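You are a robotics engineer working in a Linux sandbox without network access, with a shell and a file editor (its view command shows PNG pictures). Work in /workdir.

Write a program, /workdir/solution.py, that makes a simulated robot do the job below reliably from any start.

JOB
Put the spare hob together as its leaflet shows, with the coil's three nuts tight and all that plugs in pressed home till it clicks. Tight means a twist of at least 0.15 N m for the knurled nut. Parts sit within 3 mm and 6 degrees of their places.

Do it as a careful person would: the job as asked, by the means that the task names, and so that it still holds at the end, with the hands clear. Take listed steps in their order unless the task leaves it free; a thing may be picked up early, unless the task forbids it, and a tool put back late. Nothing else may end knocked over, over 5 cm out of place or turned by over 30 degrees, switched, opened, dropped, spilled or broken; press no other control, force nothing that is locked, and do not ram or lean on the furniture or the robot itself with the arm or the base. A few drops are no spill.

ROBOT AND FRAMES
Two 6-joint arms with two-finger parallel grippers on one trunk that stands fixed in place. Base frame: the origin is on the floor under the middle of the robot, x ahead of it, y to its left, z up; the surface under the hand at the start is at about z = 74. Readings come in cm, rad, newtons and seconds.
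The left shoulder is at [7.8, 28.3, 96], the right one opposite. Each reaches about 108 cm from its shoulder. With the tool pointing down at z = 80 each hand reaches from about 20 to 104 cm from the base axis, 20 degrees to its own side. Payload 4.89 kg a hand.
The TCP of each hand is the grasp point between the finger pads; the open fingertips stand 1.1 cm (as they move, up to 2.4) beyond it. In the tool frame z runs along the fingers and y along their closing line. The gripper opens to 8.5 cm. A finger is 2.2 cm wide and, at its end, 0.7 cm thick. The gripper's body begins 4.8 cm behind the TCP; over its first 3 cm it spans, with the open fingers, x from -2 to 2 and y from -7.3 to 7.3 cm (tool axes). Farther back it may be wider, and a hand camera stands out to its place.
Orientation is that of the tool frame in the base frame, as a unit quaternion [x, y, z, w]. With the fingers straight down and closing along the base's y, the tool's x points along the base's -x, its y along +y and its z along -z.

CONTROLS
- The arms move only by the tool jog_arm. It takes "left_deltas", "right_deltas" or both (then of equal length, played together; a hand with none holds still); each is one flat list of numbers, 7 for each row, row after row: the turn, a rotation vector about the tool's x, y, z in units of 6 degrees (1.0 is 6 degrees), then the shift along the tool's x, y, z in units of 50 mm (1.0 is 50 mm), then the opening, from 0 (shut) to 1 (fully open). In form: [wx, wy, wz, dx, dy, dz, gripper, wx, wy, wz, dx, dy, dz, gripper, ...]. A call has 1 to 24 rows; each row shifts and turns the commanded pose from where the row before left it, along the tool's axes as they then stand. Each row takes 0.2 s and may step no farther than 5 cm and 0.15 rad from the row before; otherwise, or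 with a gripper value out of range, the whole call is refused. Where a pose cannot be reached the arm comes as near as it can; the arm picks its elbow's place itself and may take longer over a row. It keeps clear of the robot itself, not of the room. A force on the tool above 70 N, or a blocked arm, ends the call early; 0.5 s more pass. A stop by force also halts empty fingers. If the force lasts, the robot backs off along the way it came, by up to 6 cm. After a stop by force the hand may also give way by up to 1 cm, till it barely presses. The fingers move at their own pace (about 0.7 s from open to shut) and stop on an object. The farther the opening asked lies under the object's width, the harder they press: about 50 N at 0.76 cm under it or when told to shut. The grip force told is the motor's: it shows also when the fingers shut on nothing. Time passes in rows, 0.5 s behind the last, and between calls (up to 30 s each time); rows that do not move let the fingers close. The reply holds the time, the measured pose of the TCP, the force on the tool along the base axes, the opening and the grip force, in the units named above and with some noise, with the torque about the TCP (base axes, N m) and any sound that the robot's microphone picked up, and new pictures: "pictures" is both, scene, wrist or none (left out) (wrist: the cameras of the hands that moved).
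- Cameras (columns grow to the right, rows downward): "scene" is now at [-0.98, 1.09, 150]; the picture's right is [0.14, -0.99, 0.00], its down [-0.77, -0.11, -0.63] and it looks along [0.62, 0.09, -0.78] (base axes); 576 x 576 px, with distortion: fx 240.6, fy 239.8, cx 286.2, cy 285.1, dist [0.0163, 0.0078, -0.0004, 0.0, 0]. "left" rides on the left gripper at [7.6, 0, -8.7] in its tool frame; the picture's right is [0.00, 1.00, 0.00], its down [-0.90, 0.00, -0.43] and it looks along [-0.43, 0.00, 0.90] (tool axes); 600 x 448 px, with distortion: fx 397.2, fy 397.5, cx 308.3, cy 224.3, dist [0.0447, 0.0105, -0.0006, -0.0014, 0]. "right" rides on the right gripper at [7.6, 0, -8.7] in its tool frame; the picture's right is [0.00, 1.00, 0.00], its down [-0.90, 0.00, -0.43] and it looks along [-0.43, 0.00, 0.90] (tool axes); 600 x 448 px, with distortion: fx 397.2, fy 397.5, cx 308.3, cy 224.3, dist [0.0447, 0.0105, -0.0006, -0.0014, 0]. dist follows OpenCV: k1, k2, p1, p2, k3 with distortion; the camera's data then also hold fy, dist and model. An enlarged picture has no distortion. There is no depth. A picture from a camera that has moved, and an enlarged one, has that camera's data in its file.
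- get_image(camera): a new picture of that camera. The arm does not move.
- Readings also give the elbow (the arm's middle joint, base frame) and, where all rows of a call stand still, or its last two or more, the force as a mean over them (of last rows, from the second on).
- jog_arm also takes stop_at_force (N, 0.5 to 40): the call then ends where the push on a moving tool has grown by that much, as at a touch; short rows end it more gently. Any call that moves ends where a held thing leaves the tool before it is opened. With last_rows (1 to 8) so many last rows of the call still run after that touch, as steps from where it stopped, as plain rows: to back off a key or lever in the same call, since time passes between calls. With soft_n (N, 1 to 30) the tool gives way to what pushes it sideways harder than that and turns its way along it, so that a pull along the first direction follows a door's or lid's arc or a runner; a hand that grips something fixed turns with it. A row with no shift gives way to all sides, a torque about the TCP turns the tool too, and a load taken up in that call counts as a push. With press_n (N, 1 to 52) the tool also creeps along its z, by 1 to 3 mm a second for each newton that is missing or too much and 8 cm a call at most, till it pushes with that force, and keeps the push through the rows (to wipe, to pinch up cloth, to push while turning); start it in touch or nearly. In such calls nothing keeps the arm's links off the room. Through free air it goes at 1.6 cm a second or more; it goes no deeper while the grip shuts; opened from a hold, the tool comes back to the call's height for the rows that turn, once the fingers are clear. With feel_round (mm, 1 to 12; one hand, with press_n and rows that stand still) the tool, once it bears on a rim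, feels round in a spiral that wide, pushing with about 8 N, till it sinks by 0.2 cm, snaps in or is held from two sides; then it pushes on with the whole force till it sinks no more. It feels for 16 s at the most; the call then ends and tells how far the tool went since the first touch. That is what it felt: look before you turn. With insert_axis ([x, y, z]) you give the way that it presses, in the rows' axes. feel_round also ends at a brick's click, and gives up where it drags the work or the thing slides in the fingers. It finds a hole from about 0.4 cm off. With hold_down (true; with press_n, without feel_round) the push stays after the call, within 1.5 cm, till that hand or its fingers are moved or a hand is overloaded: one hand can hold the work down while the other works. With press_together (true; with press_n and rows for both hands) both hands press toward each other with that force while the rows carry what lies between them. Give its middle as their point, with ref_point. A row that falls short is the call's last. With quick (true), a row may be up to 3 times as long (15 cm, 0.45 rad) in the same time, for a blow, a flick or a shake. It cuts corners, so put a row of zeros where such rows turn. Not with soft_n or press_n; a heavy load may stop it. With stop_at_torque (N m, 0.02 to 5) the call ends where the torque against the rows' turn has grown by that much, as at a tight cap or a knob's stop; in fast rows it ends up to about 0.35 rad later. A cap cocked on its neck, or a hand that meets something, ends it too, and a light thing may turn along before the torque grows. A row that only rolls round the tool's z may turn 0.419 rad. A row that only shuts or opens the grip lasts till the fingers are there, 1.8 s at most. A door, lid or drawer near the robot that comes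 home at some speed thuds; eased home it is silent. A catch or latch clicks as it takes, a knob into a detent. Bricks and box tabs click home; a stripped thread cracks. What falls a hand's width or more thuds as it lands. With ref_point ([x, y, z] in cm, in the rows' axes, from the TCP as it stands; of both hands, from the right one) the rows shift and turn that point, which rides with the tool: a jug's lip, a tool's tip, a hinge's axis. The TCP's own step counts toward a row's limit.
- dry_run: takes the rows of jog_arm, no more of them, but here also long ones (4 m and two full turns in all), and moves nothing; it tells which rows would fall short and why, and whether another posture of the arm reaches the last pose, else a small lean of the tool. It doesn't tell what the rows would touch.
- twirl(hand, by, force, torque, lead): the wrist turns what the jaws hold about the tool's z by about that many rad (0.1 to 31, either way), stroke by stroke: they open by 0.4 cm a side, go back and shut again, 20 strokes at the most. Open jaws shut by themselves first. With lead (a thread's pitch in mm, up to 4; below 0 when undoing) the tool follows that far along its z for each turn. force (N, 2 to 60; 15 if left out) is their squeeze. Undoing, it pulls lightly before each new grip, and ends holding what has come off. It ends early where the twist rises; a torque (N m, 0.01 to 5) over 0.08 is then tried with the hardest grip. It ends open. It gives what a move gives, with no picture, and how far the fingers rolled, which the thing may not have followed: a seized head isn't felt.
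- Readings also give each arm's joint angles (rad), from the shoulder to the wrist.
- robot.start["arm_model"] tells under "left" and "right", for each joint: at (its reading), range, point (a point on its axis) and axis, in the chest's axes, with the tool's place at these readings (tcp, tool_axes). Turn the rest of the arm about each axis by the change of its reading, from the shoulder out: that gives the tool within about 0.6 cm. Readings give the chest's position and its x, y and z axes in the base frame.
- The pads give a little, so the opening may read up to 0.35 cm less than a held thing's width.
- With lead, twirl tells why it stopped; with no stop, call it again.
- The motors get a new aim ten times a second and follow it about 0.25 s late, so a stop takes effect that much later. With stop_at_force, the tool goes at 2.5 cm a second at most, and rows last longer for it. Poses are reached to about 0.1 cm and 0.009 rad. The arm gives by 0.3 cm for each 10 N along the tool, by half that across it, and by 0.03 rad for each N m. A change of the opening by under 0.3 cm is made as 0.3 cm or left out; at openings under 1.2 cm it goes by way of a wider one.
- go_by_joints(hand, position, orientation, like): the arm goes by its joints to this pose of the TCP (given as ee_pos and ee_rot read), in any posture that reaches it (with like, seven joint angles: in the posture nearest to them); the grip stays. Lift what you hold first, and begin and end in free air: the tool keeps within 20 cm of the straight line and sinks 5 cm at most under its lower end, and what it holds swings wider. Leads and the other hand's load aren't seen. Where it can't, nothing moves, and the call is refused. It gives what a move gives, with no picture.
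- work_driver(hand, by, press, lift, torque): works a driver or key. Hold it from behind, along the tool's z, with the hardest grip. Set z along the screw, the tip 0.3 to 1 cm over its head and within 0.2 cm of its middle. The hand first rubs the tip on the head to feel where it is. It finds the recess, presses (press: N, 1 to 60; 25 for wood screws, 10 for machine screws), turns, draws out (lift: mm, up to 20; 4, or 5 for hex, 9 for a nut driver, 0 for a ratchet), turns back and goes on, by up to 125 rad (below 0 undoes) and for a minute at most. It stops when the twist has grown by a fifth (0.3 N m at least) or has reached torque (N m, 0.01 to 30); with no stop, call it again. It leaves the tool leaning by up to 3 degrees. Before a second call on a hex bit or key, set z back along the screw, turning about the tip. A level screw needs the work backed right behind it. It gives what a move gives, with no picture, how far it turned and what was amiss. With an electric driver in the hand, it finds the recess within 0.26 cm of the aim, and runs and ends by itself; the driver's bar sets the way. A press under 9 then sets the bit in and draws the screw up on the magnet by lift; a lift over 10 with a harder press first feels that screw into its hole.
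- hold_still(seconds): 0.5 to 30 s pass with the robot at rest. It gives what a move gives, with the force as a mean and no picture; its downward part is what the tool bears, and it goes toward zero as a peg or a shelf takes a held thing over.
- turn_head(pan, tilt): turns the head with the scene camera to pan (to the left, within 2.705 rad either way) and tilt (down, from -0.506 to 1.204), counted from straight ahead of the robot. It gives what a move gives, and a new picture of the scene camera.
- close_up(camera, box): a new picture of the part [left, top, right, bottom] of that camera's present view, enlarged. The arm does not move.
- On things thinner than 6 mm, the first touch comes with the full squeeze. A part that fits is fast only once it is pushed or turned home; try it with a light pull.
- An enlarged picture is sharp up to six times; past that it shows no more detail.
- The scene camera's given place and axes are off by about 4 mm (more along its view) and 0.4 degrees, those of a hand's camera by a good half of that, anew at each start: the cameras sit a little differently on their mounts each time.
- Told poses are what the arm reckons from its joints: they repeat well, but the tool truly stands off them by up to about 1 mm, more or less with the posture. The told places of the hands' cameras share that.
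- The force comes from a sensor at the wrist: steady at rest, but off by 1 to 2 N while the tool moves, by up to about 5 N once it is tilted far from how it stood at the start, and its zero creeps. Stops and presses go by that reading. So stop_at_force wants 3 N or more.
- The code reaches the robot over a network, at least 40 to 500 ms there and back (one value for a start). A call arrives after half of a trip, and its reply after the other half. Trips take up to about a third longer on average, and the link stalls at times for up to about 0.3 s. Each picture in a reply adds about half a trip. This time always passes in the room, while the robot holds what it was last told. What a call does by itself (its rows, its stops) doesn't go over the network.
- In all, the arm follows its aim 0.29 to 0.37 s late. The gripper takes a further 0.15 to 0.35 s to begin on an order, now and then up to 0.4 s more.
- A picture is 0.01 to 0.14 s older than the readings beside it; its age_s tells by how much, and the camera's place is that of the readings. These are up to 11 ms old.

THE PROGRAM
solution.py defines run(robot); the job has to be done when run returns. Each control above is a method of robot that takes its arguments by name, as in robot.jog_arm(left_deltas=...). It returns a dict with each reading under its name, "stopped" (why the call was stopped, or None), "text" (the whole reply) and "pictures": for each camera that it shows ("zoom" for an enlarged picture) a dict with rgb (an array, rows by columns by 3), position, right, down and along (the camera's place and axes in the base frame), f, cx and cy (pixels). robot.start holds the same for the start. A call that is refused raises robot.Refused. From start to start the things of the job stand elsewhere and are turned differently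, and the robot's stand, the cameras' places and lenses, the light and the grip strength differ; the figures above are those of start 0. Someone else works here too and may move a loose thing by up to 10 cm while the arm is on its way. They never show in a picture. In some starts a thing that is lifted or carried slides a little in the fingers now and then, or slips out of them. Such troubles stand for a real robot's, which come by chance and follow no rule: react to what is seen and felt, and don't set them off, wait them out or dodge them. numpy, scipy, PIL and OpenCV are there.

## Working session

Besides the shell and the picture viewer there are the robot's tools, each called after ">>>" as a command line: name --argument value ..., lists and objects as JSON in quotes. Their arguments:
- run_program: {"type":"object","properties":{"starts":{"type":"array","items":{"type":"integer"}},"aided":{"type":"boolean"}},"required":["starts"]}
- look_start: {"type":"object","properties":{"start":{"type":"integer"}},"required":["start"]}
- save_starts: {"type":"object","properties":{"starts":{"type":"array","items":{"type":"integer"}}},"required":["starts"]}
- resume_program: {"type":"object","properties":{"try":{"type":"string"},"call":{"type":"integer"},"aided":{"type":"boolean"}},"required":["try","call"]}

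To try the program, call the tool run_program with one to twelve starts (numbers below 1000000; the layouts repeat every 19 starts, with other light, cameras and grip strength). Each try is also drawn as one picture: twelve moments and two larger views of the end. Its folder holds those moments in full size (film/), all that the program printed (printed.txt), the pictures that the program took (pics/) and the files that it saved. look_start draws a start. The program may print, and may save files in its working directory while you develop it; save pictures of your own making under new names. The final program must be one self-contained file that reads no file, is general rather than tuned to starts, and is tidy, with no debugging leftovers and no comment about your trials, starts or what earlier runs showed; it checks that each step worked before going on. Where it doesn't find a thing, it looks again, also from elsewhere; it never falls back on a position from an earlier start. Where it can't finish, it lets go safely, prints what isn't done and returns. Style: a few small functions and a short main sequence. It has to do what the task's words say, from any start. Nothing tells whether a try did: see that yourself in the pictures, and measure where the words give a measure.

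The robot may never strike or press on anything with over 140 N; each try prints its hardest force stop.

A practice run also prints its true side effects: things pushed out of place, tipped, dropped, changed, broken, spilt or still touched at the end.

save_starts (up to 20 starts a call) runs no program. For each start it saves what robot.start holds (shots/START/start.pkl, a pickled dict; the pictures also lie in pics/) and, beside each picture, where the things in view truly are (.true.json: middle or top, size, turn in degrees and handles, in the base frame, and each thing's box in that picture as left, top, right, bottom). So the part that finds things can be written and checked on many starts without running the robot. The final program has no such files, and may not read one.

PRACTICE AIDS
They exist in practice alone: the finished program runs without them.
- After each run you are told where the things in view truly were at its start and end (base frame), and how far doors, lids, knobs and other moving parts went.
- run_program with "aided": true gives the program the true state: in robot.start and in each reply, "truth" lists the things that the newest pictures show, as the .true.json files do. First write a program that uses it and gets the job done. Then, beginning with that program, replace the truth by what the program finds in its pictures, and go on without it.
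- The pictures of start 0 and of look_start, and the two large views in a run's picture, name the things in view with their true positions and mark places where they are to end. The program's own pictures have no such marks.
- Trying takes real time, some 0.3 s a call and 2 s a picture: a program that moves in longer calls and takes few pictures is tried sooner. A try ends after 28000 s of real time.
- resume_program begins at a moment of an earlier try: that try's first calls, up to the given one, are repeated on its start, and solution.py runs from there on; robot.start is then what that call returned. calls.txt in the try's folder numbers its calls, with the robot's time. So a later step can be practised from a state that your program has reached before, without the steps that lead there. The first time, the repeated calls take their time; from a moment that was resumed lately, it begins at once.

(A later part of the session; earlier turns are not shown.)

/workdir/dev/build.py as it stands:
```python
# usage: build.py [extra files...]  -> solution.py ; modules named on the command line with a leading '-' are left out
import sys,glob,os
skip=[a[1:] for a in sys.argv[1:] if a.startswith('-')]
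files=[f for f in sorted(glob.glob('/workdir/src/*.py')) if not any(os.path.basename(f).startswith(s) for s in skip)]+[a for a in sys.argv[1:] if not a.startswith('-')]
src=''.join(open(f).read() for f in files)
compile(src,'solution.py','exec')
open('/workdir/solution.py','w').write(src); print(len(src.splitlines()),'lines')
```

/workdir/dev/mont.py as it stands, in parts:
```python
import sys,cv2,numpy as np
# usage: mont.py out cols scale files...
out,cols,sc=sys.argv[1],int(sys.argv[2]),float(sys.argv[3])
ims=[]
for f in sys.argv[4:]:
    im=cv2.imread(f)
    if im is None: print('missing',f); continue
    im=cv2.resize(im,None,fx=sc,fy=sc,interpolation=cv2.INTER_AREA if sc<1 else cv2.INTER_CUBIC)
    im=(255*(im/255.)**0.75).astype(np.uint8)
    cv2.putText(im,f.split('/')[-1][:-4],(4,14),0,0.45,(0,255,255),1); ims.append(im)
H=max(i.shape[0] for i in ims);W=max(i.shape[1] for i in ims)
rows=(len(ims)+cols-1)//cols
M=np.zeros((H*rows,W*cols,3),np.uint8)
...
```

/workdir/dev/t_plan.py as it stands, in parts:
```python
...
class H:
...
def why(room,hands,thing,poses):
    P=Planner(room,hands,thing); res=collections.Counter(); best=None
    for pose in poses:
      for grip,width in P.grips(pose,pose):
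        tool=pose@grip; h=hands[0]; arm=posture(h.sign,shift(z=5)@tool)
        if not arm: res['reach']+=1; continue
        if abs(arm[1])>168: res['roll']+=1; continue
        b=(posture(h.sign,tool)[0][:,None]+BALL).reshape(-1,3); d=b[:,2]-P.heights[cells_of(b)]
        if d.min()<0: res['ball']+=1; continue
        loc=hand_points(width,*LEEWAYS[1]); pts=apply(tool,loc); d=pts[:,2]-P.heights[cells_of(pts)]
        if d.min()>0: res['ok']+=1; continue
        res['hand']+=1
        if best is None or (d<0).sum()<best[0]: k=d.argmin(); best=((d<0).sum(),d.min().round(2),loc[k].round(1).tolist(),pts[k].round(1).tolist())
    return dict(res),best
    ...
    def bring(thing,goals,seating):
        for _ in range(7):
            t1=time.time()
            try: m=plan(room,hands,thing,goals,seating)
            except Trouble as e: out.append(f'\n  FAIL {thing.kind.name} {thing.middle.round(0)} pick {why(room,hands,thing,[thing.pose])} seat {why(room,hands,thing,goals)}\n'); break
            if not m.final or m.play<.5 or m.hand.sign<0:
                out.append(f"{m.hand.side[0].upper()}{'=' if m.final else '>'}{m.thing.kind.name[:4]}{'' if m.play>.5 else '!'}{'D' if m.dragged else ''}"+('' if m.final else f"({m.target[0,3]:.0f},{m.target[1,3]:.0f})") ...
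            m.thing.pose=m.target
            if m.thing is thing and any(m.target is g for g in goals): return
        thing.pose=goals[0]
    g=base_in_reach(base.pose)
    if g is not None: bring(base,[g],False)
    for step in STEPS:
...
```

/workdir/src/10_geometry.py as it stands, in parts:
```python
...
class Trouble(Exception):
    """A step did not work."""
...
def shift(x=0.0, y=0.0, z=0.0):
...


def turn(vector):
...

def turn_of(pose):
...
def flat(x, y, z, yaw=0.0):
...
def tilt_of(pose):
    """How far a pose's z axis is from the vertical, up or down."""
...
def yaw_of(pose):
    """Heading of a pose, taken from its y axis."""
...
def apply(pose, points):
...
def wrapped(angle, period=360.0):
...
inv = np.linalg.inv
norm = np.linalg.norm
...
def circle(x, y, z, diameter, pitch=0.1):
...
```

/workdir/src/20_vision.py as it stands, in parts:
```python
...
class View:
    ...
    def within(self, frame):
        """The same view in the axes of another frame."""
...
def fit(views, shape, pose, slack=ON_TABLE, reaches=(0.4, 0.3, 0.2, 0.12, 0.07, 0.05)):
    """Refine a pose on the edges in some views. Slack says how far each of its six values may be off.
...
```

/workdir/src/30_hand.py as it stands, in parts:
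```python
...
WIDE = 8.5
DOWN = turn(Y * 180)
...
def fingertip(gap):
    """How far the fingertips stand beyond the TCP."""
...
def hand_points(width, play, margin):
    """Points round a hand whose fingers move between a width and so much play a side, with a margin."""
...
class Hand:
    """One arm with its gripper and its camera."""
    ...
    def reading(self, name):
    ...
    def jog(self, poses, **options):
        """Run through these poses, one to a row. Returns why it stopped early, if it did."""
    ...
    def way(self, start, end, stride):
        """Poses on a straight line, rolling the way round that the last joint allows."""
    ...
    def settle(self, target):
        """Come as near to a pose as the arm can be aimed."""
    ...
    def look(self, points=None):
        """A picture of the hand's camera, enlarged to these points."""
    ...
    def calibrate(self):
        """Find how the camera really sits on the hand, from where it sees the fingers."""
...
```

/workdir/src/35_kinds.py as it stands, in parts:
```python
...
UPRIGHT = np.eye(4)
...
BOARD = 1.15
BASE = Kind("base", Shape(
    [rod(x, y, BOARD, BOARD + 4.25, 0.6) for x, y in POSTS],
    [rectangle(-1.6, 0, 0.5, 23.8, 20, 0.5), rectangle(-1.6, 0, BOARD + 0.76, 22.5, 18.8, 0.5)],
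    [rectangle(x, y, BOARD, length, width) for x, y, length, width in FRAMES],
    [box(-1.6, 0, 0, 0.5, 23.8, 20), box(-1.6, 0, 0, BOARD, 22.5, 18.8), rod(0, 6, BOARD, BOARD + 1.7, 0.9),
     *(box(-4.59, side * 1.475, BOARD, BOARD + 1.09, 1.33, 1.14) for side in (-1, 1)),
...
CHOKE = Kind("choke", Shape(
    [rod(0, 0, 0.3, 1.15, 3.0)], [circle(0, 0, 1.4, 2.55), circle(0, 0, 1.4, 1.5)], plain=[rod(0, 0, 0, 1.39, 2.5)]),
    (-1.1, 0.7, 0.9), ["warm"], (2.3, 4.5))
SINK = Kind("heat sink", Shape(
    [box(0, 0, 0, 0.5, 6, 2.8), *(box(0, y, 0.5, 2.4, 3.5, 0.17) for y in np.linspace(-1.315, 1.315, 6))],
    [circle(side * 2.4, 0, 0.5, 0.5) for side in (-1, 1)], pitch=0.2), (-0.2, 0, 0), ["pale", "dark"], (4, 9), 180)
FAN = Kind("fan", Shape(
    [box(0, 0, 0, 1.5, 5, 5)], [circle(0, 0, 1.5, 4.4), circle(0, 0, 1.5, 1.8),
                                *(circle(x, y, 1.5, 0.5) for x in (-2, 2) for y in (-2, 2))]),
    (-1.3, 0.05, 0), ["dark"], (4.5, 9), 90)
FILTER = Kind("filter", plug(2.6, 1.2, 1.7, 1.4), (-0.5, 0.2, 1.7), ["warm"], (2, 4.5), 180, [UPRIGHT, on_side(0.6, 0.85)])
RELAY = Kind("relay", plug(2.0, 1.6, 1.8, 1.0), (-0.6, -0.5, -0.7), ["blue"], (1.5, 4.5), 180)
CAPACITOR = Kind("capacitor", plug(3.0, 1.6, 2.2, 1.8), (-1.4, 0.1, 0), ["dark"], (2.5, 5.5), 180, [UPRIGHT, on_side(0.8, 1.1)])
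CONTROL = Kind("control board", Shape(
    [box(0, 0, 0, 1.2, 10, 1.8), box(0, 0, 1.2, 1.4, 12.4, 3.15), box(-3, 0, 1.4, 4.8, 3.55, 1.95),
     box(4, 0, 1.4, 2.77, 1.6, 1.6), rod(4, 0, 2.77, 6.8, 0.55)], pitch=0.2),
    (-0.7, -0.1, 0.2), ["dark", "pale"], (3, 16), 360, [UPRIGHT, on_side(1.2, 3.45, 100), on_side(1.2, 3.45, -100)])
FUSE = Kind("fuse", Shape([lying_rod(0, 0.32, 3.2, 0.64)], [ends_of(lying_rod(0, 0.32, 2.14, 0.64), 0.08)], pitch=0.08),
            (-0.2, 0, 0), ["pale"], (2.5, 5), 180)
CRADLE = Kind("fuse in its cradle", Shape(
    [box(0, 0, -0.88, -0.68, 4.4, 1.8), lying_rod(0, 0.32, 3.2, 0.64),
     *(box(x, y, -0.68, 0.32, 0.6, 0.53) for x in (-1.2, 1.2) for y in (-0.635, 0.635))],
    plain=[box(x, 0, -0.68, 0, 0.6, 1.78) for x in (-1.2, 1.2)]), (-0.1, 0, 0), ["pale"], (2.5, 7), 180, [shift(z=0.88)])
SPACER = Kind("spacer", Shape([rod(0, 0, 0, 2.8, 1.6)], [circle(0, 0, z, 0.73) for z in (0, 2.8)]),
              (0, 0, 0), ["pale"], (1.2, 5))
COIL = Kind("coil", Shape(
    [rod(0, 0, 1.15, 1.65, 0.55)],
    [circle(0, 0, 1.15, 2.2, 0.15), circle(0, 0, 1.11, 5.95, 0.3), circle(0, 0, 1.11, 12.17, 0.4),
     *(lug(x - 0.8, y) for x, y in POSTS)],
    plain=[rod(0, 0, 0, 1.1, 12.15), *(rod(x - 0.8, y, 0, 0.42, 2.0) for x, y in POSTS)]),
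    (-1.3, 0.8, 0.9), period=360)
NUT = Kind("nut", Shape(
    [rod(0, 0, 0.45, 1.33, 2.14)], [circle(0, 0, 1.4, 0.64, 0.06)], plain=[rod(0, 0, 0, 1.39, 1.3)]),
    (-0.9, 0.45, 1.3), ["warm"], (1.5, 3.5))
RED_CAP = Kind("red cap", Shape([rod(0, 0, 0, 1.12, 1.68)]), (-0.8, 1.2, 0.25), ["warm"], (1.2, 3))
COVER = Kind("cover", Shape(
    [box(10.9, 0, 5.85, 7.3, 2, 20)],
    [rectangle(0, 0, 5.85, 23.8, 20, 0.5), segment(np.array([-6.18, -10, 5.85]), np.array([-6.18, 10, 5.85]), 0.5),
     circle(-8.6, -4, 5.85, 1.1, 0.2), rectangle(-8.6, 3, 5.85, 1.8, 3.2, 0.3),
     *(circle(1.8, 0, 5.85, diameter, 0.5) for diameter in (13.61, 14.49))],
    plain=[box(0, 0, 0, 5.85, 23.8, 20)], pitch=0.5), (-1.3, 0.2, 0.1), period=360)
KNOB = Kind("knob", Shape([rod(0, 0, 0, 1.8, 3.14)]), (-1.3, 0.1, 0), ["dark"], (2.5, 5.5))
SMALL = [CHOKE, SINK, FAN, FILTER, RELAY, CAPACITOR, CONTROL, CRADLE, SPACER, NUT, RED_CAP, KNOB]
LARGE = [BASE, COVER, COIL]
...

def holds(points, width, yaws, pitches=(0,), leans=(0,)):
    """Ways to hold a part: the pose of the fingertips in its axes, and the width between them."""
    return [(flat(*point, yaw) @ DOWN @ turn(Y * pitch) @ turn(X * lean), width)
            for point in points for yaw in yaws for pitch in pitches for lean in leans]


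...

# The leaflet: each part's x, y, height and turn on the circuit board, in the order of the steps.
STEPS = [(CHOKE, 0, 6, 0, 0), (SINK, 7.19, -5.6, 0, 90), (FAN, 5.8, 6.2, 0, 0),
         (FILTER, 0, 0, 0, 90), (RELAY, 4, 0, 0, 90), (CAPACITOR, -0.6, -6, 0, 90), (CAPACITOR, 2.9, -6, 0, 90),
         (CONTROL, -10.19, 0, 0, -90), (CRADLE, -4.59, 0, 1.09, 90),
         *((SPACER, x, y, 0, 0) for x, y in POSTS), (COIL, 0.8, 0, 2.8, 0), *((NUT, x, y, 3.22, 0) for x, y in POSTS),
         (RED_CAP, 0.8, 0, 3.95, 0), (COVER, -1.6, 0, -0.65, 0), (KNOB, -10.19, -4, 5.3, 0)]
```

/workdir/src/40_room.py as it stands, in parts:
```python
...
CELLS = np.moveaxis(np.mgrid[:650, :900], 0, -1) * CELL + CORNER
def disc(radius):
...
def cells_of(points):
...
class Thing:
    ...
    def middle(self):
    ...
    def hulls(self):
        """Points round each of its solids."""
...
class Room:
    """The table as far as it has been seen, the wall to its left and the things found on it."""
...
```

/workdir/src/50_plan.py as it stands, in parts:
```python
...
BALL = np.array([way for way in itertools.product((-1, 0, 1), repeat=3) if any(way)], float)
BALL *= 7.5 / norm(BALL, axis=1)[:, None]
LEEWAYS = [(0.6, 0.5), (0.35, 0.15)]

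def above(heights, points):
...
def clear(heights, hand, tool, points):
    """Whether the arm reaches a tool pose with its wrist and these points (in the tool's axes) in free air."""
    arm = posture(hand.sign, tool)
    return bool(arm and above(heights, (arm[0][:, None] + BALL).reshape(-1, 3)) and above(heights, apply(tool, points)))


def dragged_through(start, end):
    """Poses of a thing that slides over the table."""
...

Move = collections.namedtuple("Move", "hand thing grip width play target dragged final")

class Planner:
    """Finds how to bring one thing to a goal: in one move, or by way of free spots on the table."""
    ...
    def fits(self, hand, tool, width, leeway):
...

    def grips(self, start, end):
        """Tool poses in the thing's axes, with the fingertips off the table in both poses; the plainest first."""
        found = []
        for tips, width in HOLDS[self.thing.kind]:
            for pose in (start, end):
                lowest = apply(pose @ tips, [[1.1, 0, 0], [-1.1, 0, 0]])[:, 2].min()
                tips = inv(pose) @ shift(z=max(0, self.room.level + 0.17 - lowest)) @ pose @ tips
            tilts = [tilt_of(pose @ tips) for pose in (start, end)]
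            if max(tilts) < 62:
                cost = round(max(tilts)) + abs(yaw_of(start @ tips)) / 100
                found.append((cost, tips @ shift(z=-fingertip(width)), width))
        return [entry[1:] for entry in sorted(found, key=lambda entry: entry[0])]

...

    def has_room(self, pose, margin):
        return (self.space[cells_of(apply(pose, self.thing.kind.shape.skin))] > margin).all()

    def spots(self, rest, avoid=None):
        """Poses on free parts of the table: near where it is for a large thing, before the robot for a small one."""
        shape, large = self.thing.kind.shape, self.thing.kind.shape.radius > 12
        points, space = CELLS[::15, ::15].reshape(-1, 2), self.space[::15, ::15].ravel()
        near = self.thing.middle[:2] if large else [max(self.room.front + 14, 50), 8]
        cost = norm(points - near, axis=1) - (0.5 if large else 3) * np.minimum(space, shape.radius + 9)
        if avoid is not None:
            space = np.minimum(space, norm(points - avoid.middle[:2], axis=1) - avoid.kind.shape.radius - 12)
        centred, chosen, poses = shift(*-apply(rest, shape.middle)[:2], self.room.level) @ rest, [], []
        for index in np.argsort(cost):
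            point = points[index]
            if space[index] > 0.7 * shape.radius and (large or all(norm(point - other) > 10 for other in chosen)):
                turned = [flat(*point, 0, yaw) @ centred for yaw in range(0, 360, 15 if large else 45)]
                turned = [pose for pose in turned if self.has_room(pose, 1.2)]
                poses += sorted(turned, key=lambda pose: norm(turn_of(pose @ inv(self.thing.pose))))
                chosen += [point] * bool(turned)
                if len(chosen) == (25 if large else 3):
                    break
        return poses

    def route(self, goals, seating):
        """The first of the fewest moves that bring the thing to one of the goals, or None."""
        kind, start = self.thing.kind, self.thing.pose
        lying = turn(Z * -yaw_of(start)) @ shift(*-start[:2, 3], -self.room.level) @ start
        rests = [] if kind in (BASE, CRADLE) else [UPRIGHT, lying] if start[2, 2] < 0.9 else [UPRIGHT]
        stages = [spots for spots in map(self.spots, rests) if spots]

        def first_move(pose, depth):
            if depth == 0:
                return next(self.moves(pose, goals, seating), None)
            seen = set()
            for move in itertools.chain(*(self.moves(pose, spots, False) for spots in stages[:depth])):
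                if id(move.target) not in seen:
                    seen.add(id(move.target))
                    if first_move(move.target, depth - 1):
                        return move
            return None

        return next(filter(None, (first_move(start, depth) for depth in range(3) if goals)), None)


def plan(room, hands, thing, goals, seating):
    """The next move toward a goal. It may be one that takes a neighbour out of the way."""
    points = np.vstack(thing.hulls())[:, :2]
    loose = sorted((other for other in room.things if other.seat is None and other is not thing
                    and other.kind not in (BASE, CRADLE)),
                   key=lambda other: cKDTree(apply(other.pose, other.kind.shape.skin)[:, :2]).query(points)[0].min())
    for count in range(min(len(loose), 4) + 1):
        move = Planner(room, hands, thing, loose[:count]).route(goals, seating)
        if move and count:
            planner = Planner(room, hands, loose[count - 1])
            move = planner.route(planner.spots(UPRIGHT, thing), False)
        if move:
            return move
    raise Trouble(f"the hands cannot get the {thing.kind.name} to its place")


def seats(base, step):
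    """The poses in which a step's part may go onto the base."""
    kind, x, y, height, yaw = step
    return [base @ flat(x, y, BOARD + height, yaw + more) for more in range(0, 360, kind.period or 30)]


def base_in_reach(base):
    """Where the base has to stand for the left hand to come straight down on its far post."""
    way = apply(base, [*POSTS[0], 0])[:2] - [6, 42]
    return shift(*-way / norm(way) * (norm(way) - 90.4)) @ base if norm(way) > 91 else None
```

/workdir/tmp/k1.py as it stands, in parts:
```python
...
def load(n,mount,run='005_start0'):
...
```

```bash
cd /workdir && python3 - <<'EOF'
p='src/35_kinds.py'; s=open(p).read()
a=s.index('def holds('); b=s.index('# The leaflet:')
s=s[:a]+'''# A hold: the pose of the fingertips in a part's axes, the width between them and the most that it is good for.
DRAG, CARRY, SEAT = range(3)
ROUND, ACROSS, ALONG = range(0, 360, 30), (0, 180), (90, 270)
TIPPED = (-90, -60, -50, -45, -40, 40, 45, 50, 60, 90)


def holds(point, width, yaws, pitches=(0,), use=SEAT):
    return [(flat(*point, yaw) @ DOWN @ turn(Y * pitch), width, use) for yaw in yaws for pitch in pitches]


def slanted(point, width, yaws, pitches=(15, 30), use=CARRY, past=0.5):
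    """Holds with the pads' lowest corners just past a point."""
    return [(flat(*point, yaw) @ DOWN @ shift(past * side) @ turn(Y * -pitch * side) @ shift(-1.1 * side), width, use)
            for yaw in yaws for pitch in pitches for side in (-1, 1)]


def round_holds(height, low, width):
    return holds((0, 0, height), width, ROUND) + slanted((0, 0, low), width, ROUND)


def plug_holds(length, width, height):
    return (holds((0, 0, height - 1.2), width, ACROSS) + holds((0, 0, height - 1.2), length, ALONG)
            + slanted((0, 0, 0.2), width, ACROSS) + holds((0, 0, height / 2), length, ALONG, (-25, 25, *TIPPED), CARRY))


def ridge_holds():
    """Holds on the cover's ridge. Off its middle, or leaning over the glass, they only serve to drag it."""
    found = holds((10.9, 0, 6.05), 2.0, ALONG) + slanted((10.9, 0, 5.98), 2.0, ALONG, (10, 20, 30), SEAT, 1.0)
    for y, lean, yaw in itertools.product((0, -7, 7), (0, 9, 18), ALONG):
        sine = np.sin(np.radians(lean))
        found.append((shift(10.95, y, 5.95 + 2 * sine) @ turn(Y * -lean) @ turn(Z * yaw) @ DOWN, 2 + 0.8 * sine, DRAG))
    return found


HOLDS = {
    BASE: [hold for y in (0, -4, 4) for hold in holds((-12.71, y, BOARD + 0.2), 0.28, ALONG, use=DRAG)],
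    CHOKE: round_holds(0.3, 0.2, 3.0),
    SINK: holds((0, 0, 1.0), 2.8, ACROSS) + slanted((0, 0, 0.4), 2.8, ACROSS, (15, 30, 40)),
    FAN: [hold for z in (0.45, 0.85) for hold in holds((0, 0, z), 5.0, ACROSS + ALONG)]
    + slanted((0, 0, 0.2), 5.0, ACROSS + ALONG, past=0.9),
    FILTER: plug_holds(2.6, 1.2, 1.7),
    RELAY: plug_holds(2.0, 1.6, 1.8),
    CAPACITOR: plug_holds(3.0, 1.6, 2.2),
    CONTROL: holds((-3, 0, 2.8), 1.95, ACROSS) + holds((-3, 0, 3.0), 3.55, ALONG, (-100, -80, *TIPPED, 80, 100), CARRY)
    + holds((-3, 0, 4.8), 3.55, ALONG, (-140, -130, -120, 120, 130, 140), CARRY),
    FUSE: slanted((0, 0, -0.08), 0.64, ACROSS, (30,), SEAT, 0.3),
    SPACER: round_holds(1.3, 1.0, 1.6),
    COIL: holds((0, 0, 0.6), 2.2, ROUND) + slanted((0, 0, 0.53), 2.2, ROUND, (8, 15)),
    NUT: round_holds(0.85, 0.3, 2.14),
    RED_CAP: round_holds(0.3, 0.2, 1.68),
    COVER: ridge_holds(),
    KNOB: round_holds(0.4, 0.2, 3.14),
}
HOLDS[CRADLE] = HOLDS[FUSE]
HOOKS = [flat(12.3 + 0.8 * np.tan(np.radians(pitch)), 0, 6.5) @ turn(Y * (180 - pitch)) @ shift(-1.1) @ turn(Z * roll)
         for pitch in (30, 40) for roll in ACROSS]

'''+s[b:]
open(p,'w').write(s)

p='src/50_plan.py'; s=open(p).read()
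a=s.index('    def grips('); b=s.index('    def has_room')
s=s[:a]+'''    def grips(self, start, end, least):
        """Tool poses in the thing's axes, with the fingertips off the table in both poses; the plainest first."""
        found = []
        for tips, width, use in HOLDS[self.thing.kind]:
            for pose in (start, end):
                lowest = apply(pose @ tips, [[1.1, 0, 0], [-1.1, 0, 0]])[:, 2].min()
                tips = inv(pose) @ shift(z=max(0, self.room.level + 0.17 - lowest)) @ pose @ tips
            tilt = max(tilt_of(pose @ tips) for pose in (start, end))
            if tilt < 62 and use >= least:
                cost = round(tilt) + 40 * (use == DRAG) + abs(yaw_of(start @ tips)) / 100
                found.append((cost, tips @ shift(z=-fingertip(width)), width, use))
        return [entry[1:] for entry in sorted(found, key=lambda entry: entry[0])]

    def moves(self, start, targets, seating):
        """Single moves from a pose to any of some targets, which all rest in the same way."""
        grips = self.grips(start, targets[0], SEAT if seating else DRAG)
        for leeway, hand, (grip, width, use) in itertools.product(LEEWAYS, self.hands, grips):
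            if not self.fits(hand, start @ grip, width, leeway):
                continue
            for target in sorted(targets, key=lambda pose: abs(yaw_of(pose @ grip))) if seating else targets:
                if self.fits(hand, target @ grip, width, leeway) and (use > DRAG or all(
                        self.has_room(pose, 0) and self.fits(hand, pose @ grip, width, leeway)
                        for pose in dragged_through(start, target))):
                    yield Move(hand, self.thing, grip, width, leeway[0], target, SEAT if seating else min(use, CARRY))

    def hooked(self):
        """A short pull on the cover, with the open fingers behind its ridge."""
        start = self.thing.pose
        for hand, tips, side in itertools.product(self.hands, HOOKS, (0, -0.8, 0.8)):
            grip, target = tips @ shift(z=-fingertip(WIDE)), start @ shift(-2.4, side)
            if self.has_room(target, 0) and self.fits(hand, start @ grip, WIDE, (0, 0.15)):
                return Move(hand, self.thing, grip, WIDE, 0, target, DRAG)
        return None

'''+s[b:]
s=s.replace('"hand thing grip width play target dragged final"','"hand thing grip width play target use"')
a=s.index('    def spots('); b=s.index('    def route')
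s=s[:a]+'''    def spots(self, rest, avoid=None):
        """Poses on free parts of the table: near where it is for the cover, before the robot for a smaller thing."""
        shape, large = self.thing.kind.shape, self.thing.kind is COVER
        points, space = CELLS[::10, ::10].reshape(-1, 2), self.space[::10, ::10].ravel()
        near = self.thing.middle[:2] if large else [max(self.room.front + 14, 50), 8]
        cost = norm(points - near, axis=1) - (0.5 if large else 3) * np.minimum(space, shape.radius + 9)
        centred, chosen, poses = shift(*-apply(rest, shape.middle)[:2], self.room.level) @ rest, [], []
        for index in np.argsort(cost):
            point = points[index]
            if space[index] > 0.7 * shape.radius and (large or all(norm(point - other) > 10 for other in chosen)):
                turned = [flat(*point, 0, yaw) @ centred for yaw in range(0, 360, 15 if large else 45)]
                turned = [pose for pose in turned if self.has_room(pose, 1.0) and (avoid is None or norm(
                    (apply(pose, shape.skin) - avoid.middle)[:, :2], axis=1).min() > avoid.kind.shape.radius + 7)]
                poses += sorted(turned, key=lambda pose: norm(turn_of(pose @ inv(self.thing.pose))))
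                chosen += [point] * bool(turned)
                if len(chosen) == (20 if large else 3):
                    break
        return poses

'''+s[b:]
a=s.index('def plan('); b=s.index('def seats')
s=s[:a]+'''def plan(room, hands, thing, goals, seating, waiting=()):
    """The next move toward a goal. It may be one that takes a neighbour out of the way."""
    outline = cKDTree(apply(thing.pose, thing.kind.shape.skin)[:, :2])
    loose = sorted((other for other in room.things if other.seat is None and other not in (thing, *waiting)
                    and other.kind not in (BASE, CRADLE)),
                   key=lambda other: outline.query(apply(other.pose, other.kind.shape.skin)[:, :2])[0].min())
    for count in range(min(len(loose), 4) + 1):
        planner = Planner(room, hands, thing, loose[:count])
        move = planner.route(goals, seating) or thing.kind is COVER and planner.hooked()
        if move and count:
            spots = Planner(room, hands, loose[count - 1]).spots(UPRIGHT, thing)
            return plan(room, hands, loose[count - 1], spots, False, (thing, *waiting))
        if move:
            return move
    raise Trouble(f"the hands cannot get the {thing.kind.name} to its place")


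'''+s[b:]
a=s.index('def base_in_reach')
s=s[:a]+'''def beyond_reach(base):
    """How much nearer the base has to come for the left hand to hold the cover over it."""
    x, y, _ = apply(base, [9.3, 0, 0])
    return x - 6 - np.sqrt(89.3 ** 2 - (y - 42) ** 2)
'''
open(p,'w').write(s)

p='dev/t_plan.py'; s=open(p).read()
s=s.replace("for grip,width in P.grips(pose,pose):","for grip,width,use in P.grips(pose,pose,0):")
s=s.replace("not m.final or","m.use<SEAT or").replace("if m.final else","if m.use==SEAT else").replace("'D' if m.dragged","('D' if m.play else 'HOOK') if m.use==DRAG")
s=s.replace("g=base_in_reach(base.pose)\n    if g is not None: bring(base,[g],False)","g=beyond_reach(base.pose)\n    if g>0: bring(base,[shift(-g-.3)@base.pose],False)")
s=s.replace("""f"({m.target[0,3]:.0f},{m.target[1,3]:.0f})")""","""f"({m.target[0,3]:.0f},{m.target[1,3]:.0f}{','+str(round(yaw_of(m.target))) if m.thing.kind is COVER else ''})")""")
open(p,'w').write(s)
EOF
(OMP_NUM_THREADS=1 timeout 500 python3 dev/t_plan.py 7 8 9 10 11 12 > tmp/o1.txt 2>&1 & OMP_NUM_THREADS=1 timeout 500 python3 dev/t_plan.py 13 14 15 16 17 18 > tmp/o2.txt 2>&1; wait); cat tmp/o1.txt tmp/o2.txt | sed 's/np.float[0-9]*//g; s/np.int64//g'
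```

```text
7 2s R>filt!(48,18)45/45 R>capa!(50,22)45/45 R>capa!(50,22)45/45 L>cove(58,34,-120) L>cont!(52,-22)40/40 L>cont(54,-20)50/50 L>cove(54,28,-105) R>spac(50,-4) R=spac L>coil(53,-8)15/15 L>nut(56,-2)15/15 L>nut(56,-2)30/30
8 1s L=chok! R>fan(50,10) L>filt!(51,11) L>filt!(50,10)45/45 L>capa!(56,24)45/45 L>capa!(56,24)45/45 L>cont(56,24)50/50 R>spac(62,0)15/15 L>nut(62,0)15/15 L>nut(62,0)30/30 L>nut(62,0)30/30 L>cove!HOOK(90,50,92)40/40 L>coveD(88,50,120)18/18
9 1s L>baseD(81,13) L=chok! R>fan(54,6)15/15 L>filt!(54,4)45/45 L>rela!(54,4)30/30 R>capa!(56,2)45/45 R>capa!(56,2)45/45 L>cont(56,2)50/50 L>coveD(90,36,-15)9/9 R=spac R>coil(55,2)8/8 L>nut(54,4)15/15 R=nut L>coveD(86,40,-15)9/9
10 1s L>chok(50,10)15/15 R>fan(50,10) R>filt!(50,10)45/45 L>capa!(50,10)45/45 L>capa!(50,10)45/45 L>cont(50,14) L>cont(52,16)50/50 L>cove(86,38,165) R>spac(50,10)15/15 L>coil(51,16)15/15 R>nut(50,8)15/15 L>red (50,8)15/15
11 1s L>filt!(46,4)45/45 L>capa!(46,4)45/45 L>capa!(46,4)45/45 L>cont(44,-0) L>cont(46,2)50/50 R=spac R=coil
12 1s L>filt!(42,-10)45/45 L>capa!(54,-8)45/45 L>capa!(54,-8)45/45 L>cont(39,26) L>cont(42,26)50/50 L>cove(74,40,-105)10/10 R=nut
13 1s L=chok! R>fan(50,10) L>filt(49,10) L>filt!(50,10)45/45 L>rela(50,10)15/15 L>capa!(50,10)45/45 L>capa!(50,10)45/45 L>cont(50,7) L>cont(50,10)50/50 L>coil(51,8)15/15 L>nut(50,8)15/15 L>cove!HOOK(81,40,70)40/40 L>cove!HOOK(80,38,70)40/40 L>coveD(80,40,30)18/18 R=knob
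14 1s R>chok(46,12) L=chok! L>filt!(46,12)45/45 R>capa!(46,12)45/45 L>capa!(48,-8)30/60 L>cont(46,20)50/50 L>cove(82,42,165) R>nut(50,8)15/15 R=knob
15 1s L>baseD(83,18) L=chok! L>filt!(54,16)45/45 R>capa!(54,16)45/45 L>capa!(56,8)45/45 L>cont(54,6) L>cont(56,8)50/50 L>cove(90,46,-105)20/20 R>spac(56,8) R>coil(55,8)15/15 R>nut(54,8)15/15 R=nut R>red (54,8)15/15
16 1s L=chok! R>fan(40,20) L=fan! R>filt!(40,20)45/45 L>capa!(44,20)45/45 L>capa!(44,20)45/45 L>cont(42,10)50/50 L=fuse!30/30 R=spac R=spac R=nut
17 1s R>fan!(46,8)30/30 L>filt!(48,10)45/45 L>capa!(48,10)45/45 L>capa!(48,10)45/45 L>cont(46,8)50/50
18 8s L>baseD(81,13) L>chok(56,8)15/15 L=chok! L>fan(56,8)15/15 R>filt(55,8) L>filt!(56,8)45/45 L=rela! L>capa!(56,8)45/45 R>capa!(56,8)40/50 L>cont(56,8)50/50 R=spac R>coil(59,-6)8/8 L>cove!HOOK(94,37,84)40/40 
  FAIL cover [94. 37. 81.] pick ({'ball': 16, 'reach': 12, 'ok': 4}, None) seat ({'ok': 24, 'reach': 8}, None)
 R=knob
```

```bash
cd /workdir && cat > src/60_work.py <<'EOF'


# ---------------------------------------------------------------- moving things

PARKS = {1: flat(34, 38, 108) @ DOWN, -1: flat(34, -45, 108) @ DOWN}
LIFTS = sorted(itertools.product((0, 2, 4, 7, 10, 14, 20), repeat=2), key=lambda pair: sum(pair) + max(pair))


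def log(*words):
    pass


def shot(name, view, *things):
    pass


class Worker:
    """Both hands and what they know of the room."""

    def __init__(self, robot):
        self.hands = [Hand(robot, "left", 1), Hand(robot, "right", -1)]
        self.room = Room()
        self.base = None

    def travel(self, hand, target, load=None):
        """Take a hand to a pose, over whatever is in the way. A load is a thing and its pose in the tool's axes."""
        heights = self.room.heights([load[0]] if load else [])
        points = hand_points(round(hand.opening, 1), 0.2, 0.8)
        if load:
            points = np.vstack([points, apply(load[1], load[0].kind.shape.skin)])
        heights = cv2.dilate(np.float32(heights), disc(3)) + 0.7
        hub = flat(58, 10 * hand.sign, 95) @ DOWN
        for via, (first, last) in itertools.product(([], [hub]), LIFTS):
            corners = [shift(z=first) @ hand.pose, *via, shift(z=last) @ target]
            if all(clear(heights, hand, pose, points) for start, end in zip(corners, corners[1:])
                   for pose in hand.way(start, end, 1.0)):
                stopped = hand.move(*corners[first == 0:], *[target] * (last > 0), stride=2.5 if load else 4.0)
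                if stopped or norm(hand.pose[:3, 3] - target[:3, 3]) > 1:
                    raise Trouble(f"the {hand.side} hand was held up on its way ({stopped})")
                return
        raise Trouble(f"there is no free way for the {hand.side} hand")

    def use(self, hand):
        """Get the other hand out of the way."""
        other = self.hands[hand is self.hands[0]]
        if norm(other.pose[:3, 3] - PARKS[other.sign][:3, 3]) > 2:
            self.travel(other, PARKS[other.sign])

    def lower(self, hand, target, force=6):
        """Go straight to a pose, slowly at the end, unless something is in the way. Returns how far short it ended."""
        if not hand.move(shift(z=0.8) @ target, stride=0.5, stop_at_force=force):
            hand.move(target, stride=0.2, stop_at_force=force)
        return hand.pose[2, 3] - target[2, 3]

    def sight(self, hand, thing):
        """Look again at a thing under the hand."""
        view = hand.look(np.vstack(thing.hulls()))
        pose, score = fit([view], thing.kind.shape, thing.pose)
        log("sight", thing.kind.name, score, (pose - thing.pose)[:2, 3], wrapped(yaw_of(pose) - yaw_of(thing.pose)))
        shot("sight", view, Thing(thing.kind, pose))
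        if score < 0.55:
            raise Trouble(f"the {thing.kind.name} is not where it was")
        thing.pose = pose

    def pick(self, move):
        hand, thing = move.hand, move.thing
        self.use(hand)
        hand.opening = min(move.width + 2 * move.play, WIDE)
        self.travel(hand, shift(z=4) @ thing.pose @ move.grip)
        self.sight(hand, thing)
        tool = thing.pose @ move.grip
        hand.settle(shift(z=2.5) @ tool)
        short = self.lower(hand, tool)
        if short > 0.25:
            raise Trouble(f"the fingers met something at the {thing.kind.name}")
        if move.play:
            hand.grip(move.width - (0.25 if thing.kind in (CRADLE, FUSE) else 0.8))
            log("grip", short, hand.gap, move.width, hand.reading("gripper_force"))
            self.check_grip(move)

    def check_grip(self, move):
        if not -0.4 < move.hand.gap - move.width < 0.3:
            raise Trouble(f"the hand does not hold the {move.thing.kind.name}")

    def held(self, move):
        """Where the thing really sits in the tool's axes."""
        hand, kind, pose = move.hand, move.thing.kind, inv(move.grip)
        self.check_grip(move)
        view = hand.look(apply(hand.pose @ pose, kind.shape.skin)).within(hand.pose)
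        loose = 0.15 + 0.04 * kind.shape.radius
        seen, score = fit([view], kind.shape, pose, np.array([loose, loose / 3, loose, 1, 4, 1]), (0.3, 0.2, 0.12, 0.07, 0.05))
        log("held", score, (seen - pose)[:3, 3], turn_of(seen @ inv(pose)))
        shot("held", view, Thing(kind, seen))
        return seen if score > 0.5 else pose

    def sight_base(self, hand, load):
        """Where the base is, as this hand sees it from where it is now."""
        view = hand.look()
        view.screens += [(thing.pose, thing.kind.shape.solids) for thing in self.room.things if thing.seat is not None]
        view.screens += [(hand.pose @ load[1], load[0].kind.shape.solids)]
        pose, score = fit([view], BASE.shape, self.base.pose, np.array([1, 1, 0.15, 0.4, 0.4, 5]))
        log("base", score, (pose - self.base.pose)[:3, 3], turn_of(pose @ inv(self.base.pose)))
        shot("base", view, Thing(BASE, pose))
        if score < 0.4:
            raise Trouble("the base is not where it was")
        self.set_base(flat(*pose[:2, 3], self.room.level, yaw_of(pose)))
        return pose

    def set_base(self, pose):
        self.base.pose = pose
        for thing in self.room.things:
            if thing.seat is not None:
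                thing.pose = pose @ thing.seat

    def let_go(self, move):
        hand = move.hand
        hand.grip(move.width + 2 * move.play)
        hand.move(shift(z=4) @ hand.pose, stride=1.5)

    def perform(self, move):
        hand, thing = move.hand, move.thing
        log("MOVE", hand.side, thing.kind.name, move.use, move.play, move.target[:2, 3])
        self.pick(move)
        if move.use == DRAG:
            hand.jog([pose @ move.grip for pose in dragged_through(thing.pose, move.target)], stop_at_force=25)
            thing.pose = hand.pose @ inv(move.grip)
            thing.pose = flat(*thing.pose[:2, 3], self.room.level, yaw_of(thing.pose))
            return self.let_go(move)
        if thing.kind is CRADLE:
            self.room.things.append(Thing(CRADLE, thing.pose))
            thing.kind = FUSE
        hand.move(shift(z=1.5) @ hand.pose, stride=0.5)
        under = apply(move.target, thing.kind.shape.skin)
        rise = (cv2.dilate(np.float32(self.room.heights([thing])), disc(2))[cells_of(under)] - under[:, 2]).max()
        self.travel(hand, shift(z=rise + 1.2) @ move.target @ move.grip, (thing, inv(move.grip)))
        held = self.held(move)
        if move.use == SEAT:
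            self.seat(move, held, rise)
        else:
            tool = move.target @ inv(held)
            hand.settle(shift(z=1) @ tool)
            log("put", self.lower(hand, shift(z=-0.05) @ tool, 4), hand.reading("force"))
            thing.pose = move.target
            self.let_go(move)

    def seat(self, move, held, rise):
        hand, thing = move.hand, move.thing
        seat = inv(self.base.pose) @ move.target
        tool = self.sight_base(hand, (thing, held)) @ seat @ inv(held)
        hand.settle(shift(z=rise + 0.5) @ tool)
        log("aim", (hand.pose - tool)[:2, 3], turn_of(hand.pose @ inv(tool)))
        short = self.lower(hand, tool, 5)
        log("lowered", short, hand.reading("force"), hand.reply["stopped"], hand.reply.get("sound"))
        self.finish(move, tool)
        thing.seat, thing.pose = seat, self.base.pose @ seat
        self.let_go(move)

    def bring(self, thing, goals, seating):
        for _ in range(8):
            move = plan(self.room, self.hands, thing, goals(), seating)
            self.perform(move)
            if move.use == SEAT or thing.kind is BASE and move.thing is thing:
                return
EOF
python3 - <<'EOF'
p='/workdir/src/50_plan.py'; s=open(p).read()
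s=s.replace('''    return bool(arm and above(heights, (arm[0][:, None] + BALL).reshape(-1, 3)) and above(heights, apply(tool, points)))''','''    return bool(arm and norm((np.vstack([arm[0], tool[:3, 3]]) - PARKS[-hand.sign][:3, 3])[:, :2], axis=1).min() > 24
                and above(heights, (arm[0][:, None] + BALL).reshape(-1, 3)) and above(heights, apply(tool, points)))''')
s=s.replace("LEEWAYS =","PARKS = {1: flat(34, 38, 108) @ DOWN, -1: flat(34, -45, 108) @ DOWN}\nLEEWAYS =")
open(p,'w').write(s)
p='/workdir/src/60_work.py'; s=open(p).read()
s=s.replace("PARKS = {1: flat(34, 38, 108) @ DOWN, -1: flat(34, -45, 108) @ DOWN}\n","")
open(p,'w').write(s)
EOF
cat > dev/dbg.py <<'EOF'

# ---- debugging helpers
import pickle, os, time as _time
np.set_printoptions(precision=2, suppress=True, linewidth=170)
_n = [0]
def log(*words):
    with open('log.txt', 'a') as f: print(*[f'{w:.2f}' if isinstance(w, (float, np.floating)) else w for w in words], file=f)
def shot(name, view, *things):
    _n[0] += 1
    im = (255 * (np.clip(view.rgb[:, :, ::-1], 0, 255) / 255.) ** .75).astype(np.uint8).copy()
    for t in things:
        for u in view.outline(t.kind.shape, t.pose)[1]: cv2.circle(im, tuple((u * 16).astype(int)), 13, (255, 0, 255), -1, cv2.LINE_AA, 4)
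    cv2.imwrite(f's{_n[0]:03}_{name}.jpg', im)
    pickle.dump(dict(pose=view.pose, f=view.f, centre=view.centre, png=cv2.imencode('.png', view.rgb.astype(np.uint8))[1], screens=view.screens, things=[(t.kind.name, t.pose) for t in things]), open(f's{_n[0]:03}_{name}.pkl', 'wb'))
    log(f'  [s{_n[0]:03}]')
KN = {k.name: k for k in SMALL + LARGE + [FUSE]}
def loadroom(s):
    th, bare, known, wall, front = pickle.load(open(f'/workdir/tmp/room{s}.pkl', 'rb'))
    room = Room(); room.bare, room.known, room.wall, room.front = bare, known, wall, front
    room.things = [Thing(CRADLE, p @ shift(z=.88), sc) if n == 'cradle' else Thing(KN[n], p, sc) for n, p, sc in th]
    return room
EOF
cat > dev/e1.py <<'EOF'

def finish(self, move, tool):
    hand = move.hand
    for n in (10, 30, 48):
        hand.jog([hand.pose] * 10, press_n=n)
        log('press', n, hand.pose[2, 3] - tool[2, 3], hand.reading('force'), hand.reply['stopped'], hand.reply.get('sound'))
        if n == 10 and move.thing.kind is CHOKE: log(hand.reply['text'], list(hand.reply))
        if move.thing.kind in (CHOKE, SINK, FAN) or 'click' in hand.reply['text']: break
    log([l for l in hand.reply['text'].split('\n') if 'ound' in l or 'click' in l])
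Worker.finish = finish
def run(robot):
    w = Worker(robot); w.room = loadroom(11)
    w.base = next(t for t in w.room.things if t.kind is BASE)
    for h in w.hands: h.calibrate()
    try:
        for step in STEPS[:7]:
            thing = max((t for t in w.room.things if t.kind is step[0] and t.seat is None), key=lambda t: t.score)
            w.bring(thing, lambda: seats(w.base.pose, step), True)
    except Trouble as e: print(e)
EOF
python3 dev/build.py dev/dbg.py dev/e1.py
```

```text
1223 lines
```

>>> run_program --starts '[11]'

```text
start 11: the program ran to its end; ended at 99 s after 60 calls; force stops 0; side effects: none; picture: runs/010_start11/film.png
truly, at the start (base frame, cm): fan middle [40.7, -25.6, 74.7], turned -112.0 degrees; heat sink middle [67.0, -4.7, 75.2], turned 47.0 degrees; copper choke middle [57.9, -26.1, 74.7], turned -100.0 degrees; copper coil middle [83.9, -11.0, 74.9], turned -90.0 degrees; white spacer middle [71.6, -32.7, 75.4], turned -177.0 degrees; white spacer middle [60.4, -4.3, 75.4], turned 131.0 degrees; white spacer middle [73.9, -5.3, 75.4], turned -177.0 degrees; glass-topped cover middle [79.9, 41.8, 77.7], turned 169.0 degrees; black capacitor middle [52.8, 22.7, 74.8], turned -14.0 degrees; black capacitor middle [59.2, -18.3, 74.8], turned 117.0 degrees; blue relay middle [67.0, -18.1, 74.9], turned -142.0 degrees; yellow filter middle [47.3, 13.1, 74.6], turned 5.0 degrees; fuse middle [60.8, 47.8, 75.2], turned -90.0 degrees; control board middle [54.5, 34.6, 75.2], turned 150.0 degrees; knurled nut middle [56.8, 9.4, 74.7], turned 80.0 degrees; knurled nut middle [88.8, 3.9, 74.7], turned -23.0 degrees
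truly, at the end (base frame, cm): fan middle [44.4, -10.8, 74.7], turned -107.0 degrees; heat sink middle [80.8, 7.7, 76.3], turned -90.0 degrees; copper choke middle [73.7, 19.3, 75.8], turned -152.0 degrees; copper coil middle [83.9, -11.0, 74.9], turned -90.0 degrees; white spacer middle [60.4, -4.3, 75.4], turned 131.0 degrees; white spacer middle [73.9, -5.3, 75.4], turned -177.0 degrees; glass-topped cover middle [79.9, 41.8, 77.7], turned 169.0 degrees; black capacitor middle [52.8, 22.7, 74.8], turned -14.0 degrees; yellow filter middle [47.3, 13.1, 74.6], turned 5.0 degrees; fuse middle [60.8, 47.8, 75.2], turned -90.0 degrees; control board middle [54.5, 34.6, 75.2], turned 150.0 degrees; knurled nut middle [56.8, 9.4, 74.7], turned 80.0 degrees; knurled nut middle [49.7, 17.9, 74.7], turned 16.0 degrees; spare hob base middle [72.0, 13.3, 76.7], turned -90.0 degrees; red fibre washer middle [60.0, -40.2, 74.4], turned -90.0 degrees; red fibre washer middle [60.0, -45.7, 74.4], turned -90.0 degrees
the right hand was held up on its way (stopped in row 9 (right hand): the held thing left the tool; the commanded pose is now the measured one)
```

```bash
cd /workdir && cat runs/010_start11/log.txt | cut -c1-260; tail -5 runs/010_start11/calls.txt | cut -c1-200; python3 dev/mont.py tmp/a.png 4 0.75 runs/010_start11/s00[1-7]*.jpg
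```

```text
MOVE left choke 2 0.60 [73.5  19.22]
sight choke 0.85 [0.14 0.04] 0.62
  [s001]
grip 0.02 3.00 3.00 33.20
held 0.92 [-0.07 -0.02  0.01] [-0.   -0.29  0.  ]
  [s002]
base 0.85 [ 0.19 -0.04 -0.13] [-0.08 -0.1   0.03]
  [s003]
aim [-0.03 -0.05] [-0.21  0.11 -0.  ]
lowered 0.09 [-3.6, -0.1, 1.0] None None
press 10 0.07 [-4.1, 0.9, 10.0] None None
time: 45.2
left_ee_pos: [73.67, 19.28, 77.77]
left_ee_rot: [0.5, 0.866, 0.003, 0.0]
left_force: [-4.1, 0.9, 10.0]
left_mean force: [-4.1, 0.69, 8.72]
left_torque: [-0.04, 0.22, 0.03]
left_finger_gap: 3.0
left_gripper_force: 33.2
left_joint angles: [0.138, 0.77, 0.0, 1.478, 2.25, 1.576, -0.909]
left_elbow: [35.19, 37.29, 126.49]
right_ee_pos: [33.93, -45.0, 108.03]
right_ee_rot: [0.0, 1.0, 0.0, 0.001]
right_force: [-1.3, 0.7, 0.1]
right_mean force: [-1.29, 0.61, 0.12]
right_torque: [-0.1, -0.19, -0.01]
right_finger_gap: 8.51
right_gripper_force: 0.1
right_joint angles: [-0.604, -0.613, 0.0, 2.147, 1.534, 1.569, -0.604]
right_elbow: [-13.71, -27.51, 130.81]
left joints allow a turn about the tool's z of: [2.094, -3.84]
chest position: [-0.02, 0.01, 96.0]
chest axes: [[1.0, 0.0, 0.0003], [0.0, 1.0, 0.0], [-0.0003, 0.0, 1.0]]
head pan, tilt: [0.07, 0.836] ['stopped', 'text', 'time', 'left_ee_pos', 'left_ee_rot', 'left_force', 'left_mean force', 'left_torque', 'left_finger_gap', 'left_gripper_force', 'left_joint angles', 'left_elbow', 'right_ee_pos', 'right_ee_rot', 'right_force', '
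[]
MOVE left heat sink 2 0.60 [80.87  7.58]
sight heat sink 0.78 [-0.02  0.06] -0.41
  [s004]
grip 0.00 2.81 2.80 37.50
held 0.79 [-0.23  0.02  0.2 ] [-0.12 -0.48  0.3 ]
  [s005]
base 0.89 [-0.04 -0.08 -0.17] [-0.07 -0.15 -0.02]
  [s006]
aim [0.02 0.  ] [-0.09 -0.13 -0.21]
lowered -0.01 [0.5, -0.7, -0.4] None None
press 10 -0.11 [0.2, 1.7, 10.6] None None
[]
MOVE right fan 1 0.60 [46.  0.]
sight fan 0.87 [ 0.01 -0.04] 0.06
  [s007]
grip 0.06 5.02 5.00 43.00
56 91.1 s jog_arm
57 92.6 s jog_arm
58 94.8 s jog_arm
59 96.4 s jog_arm
60 98.8 s jog_arm
```

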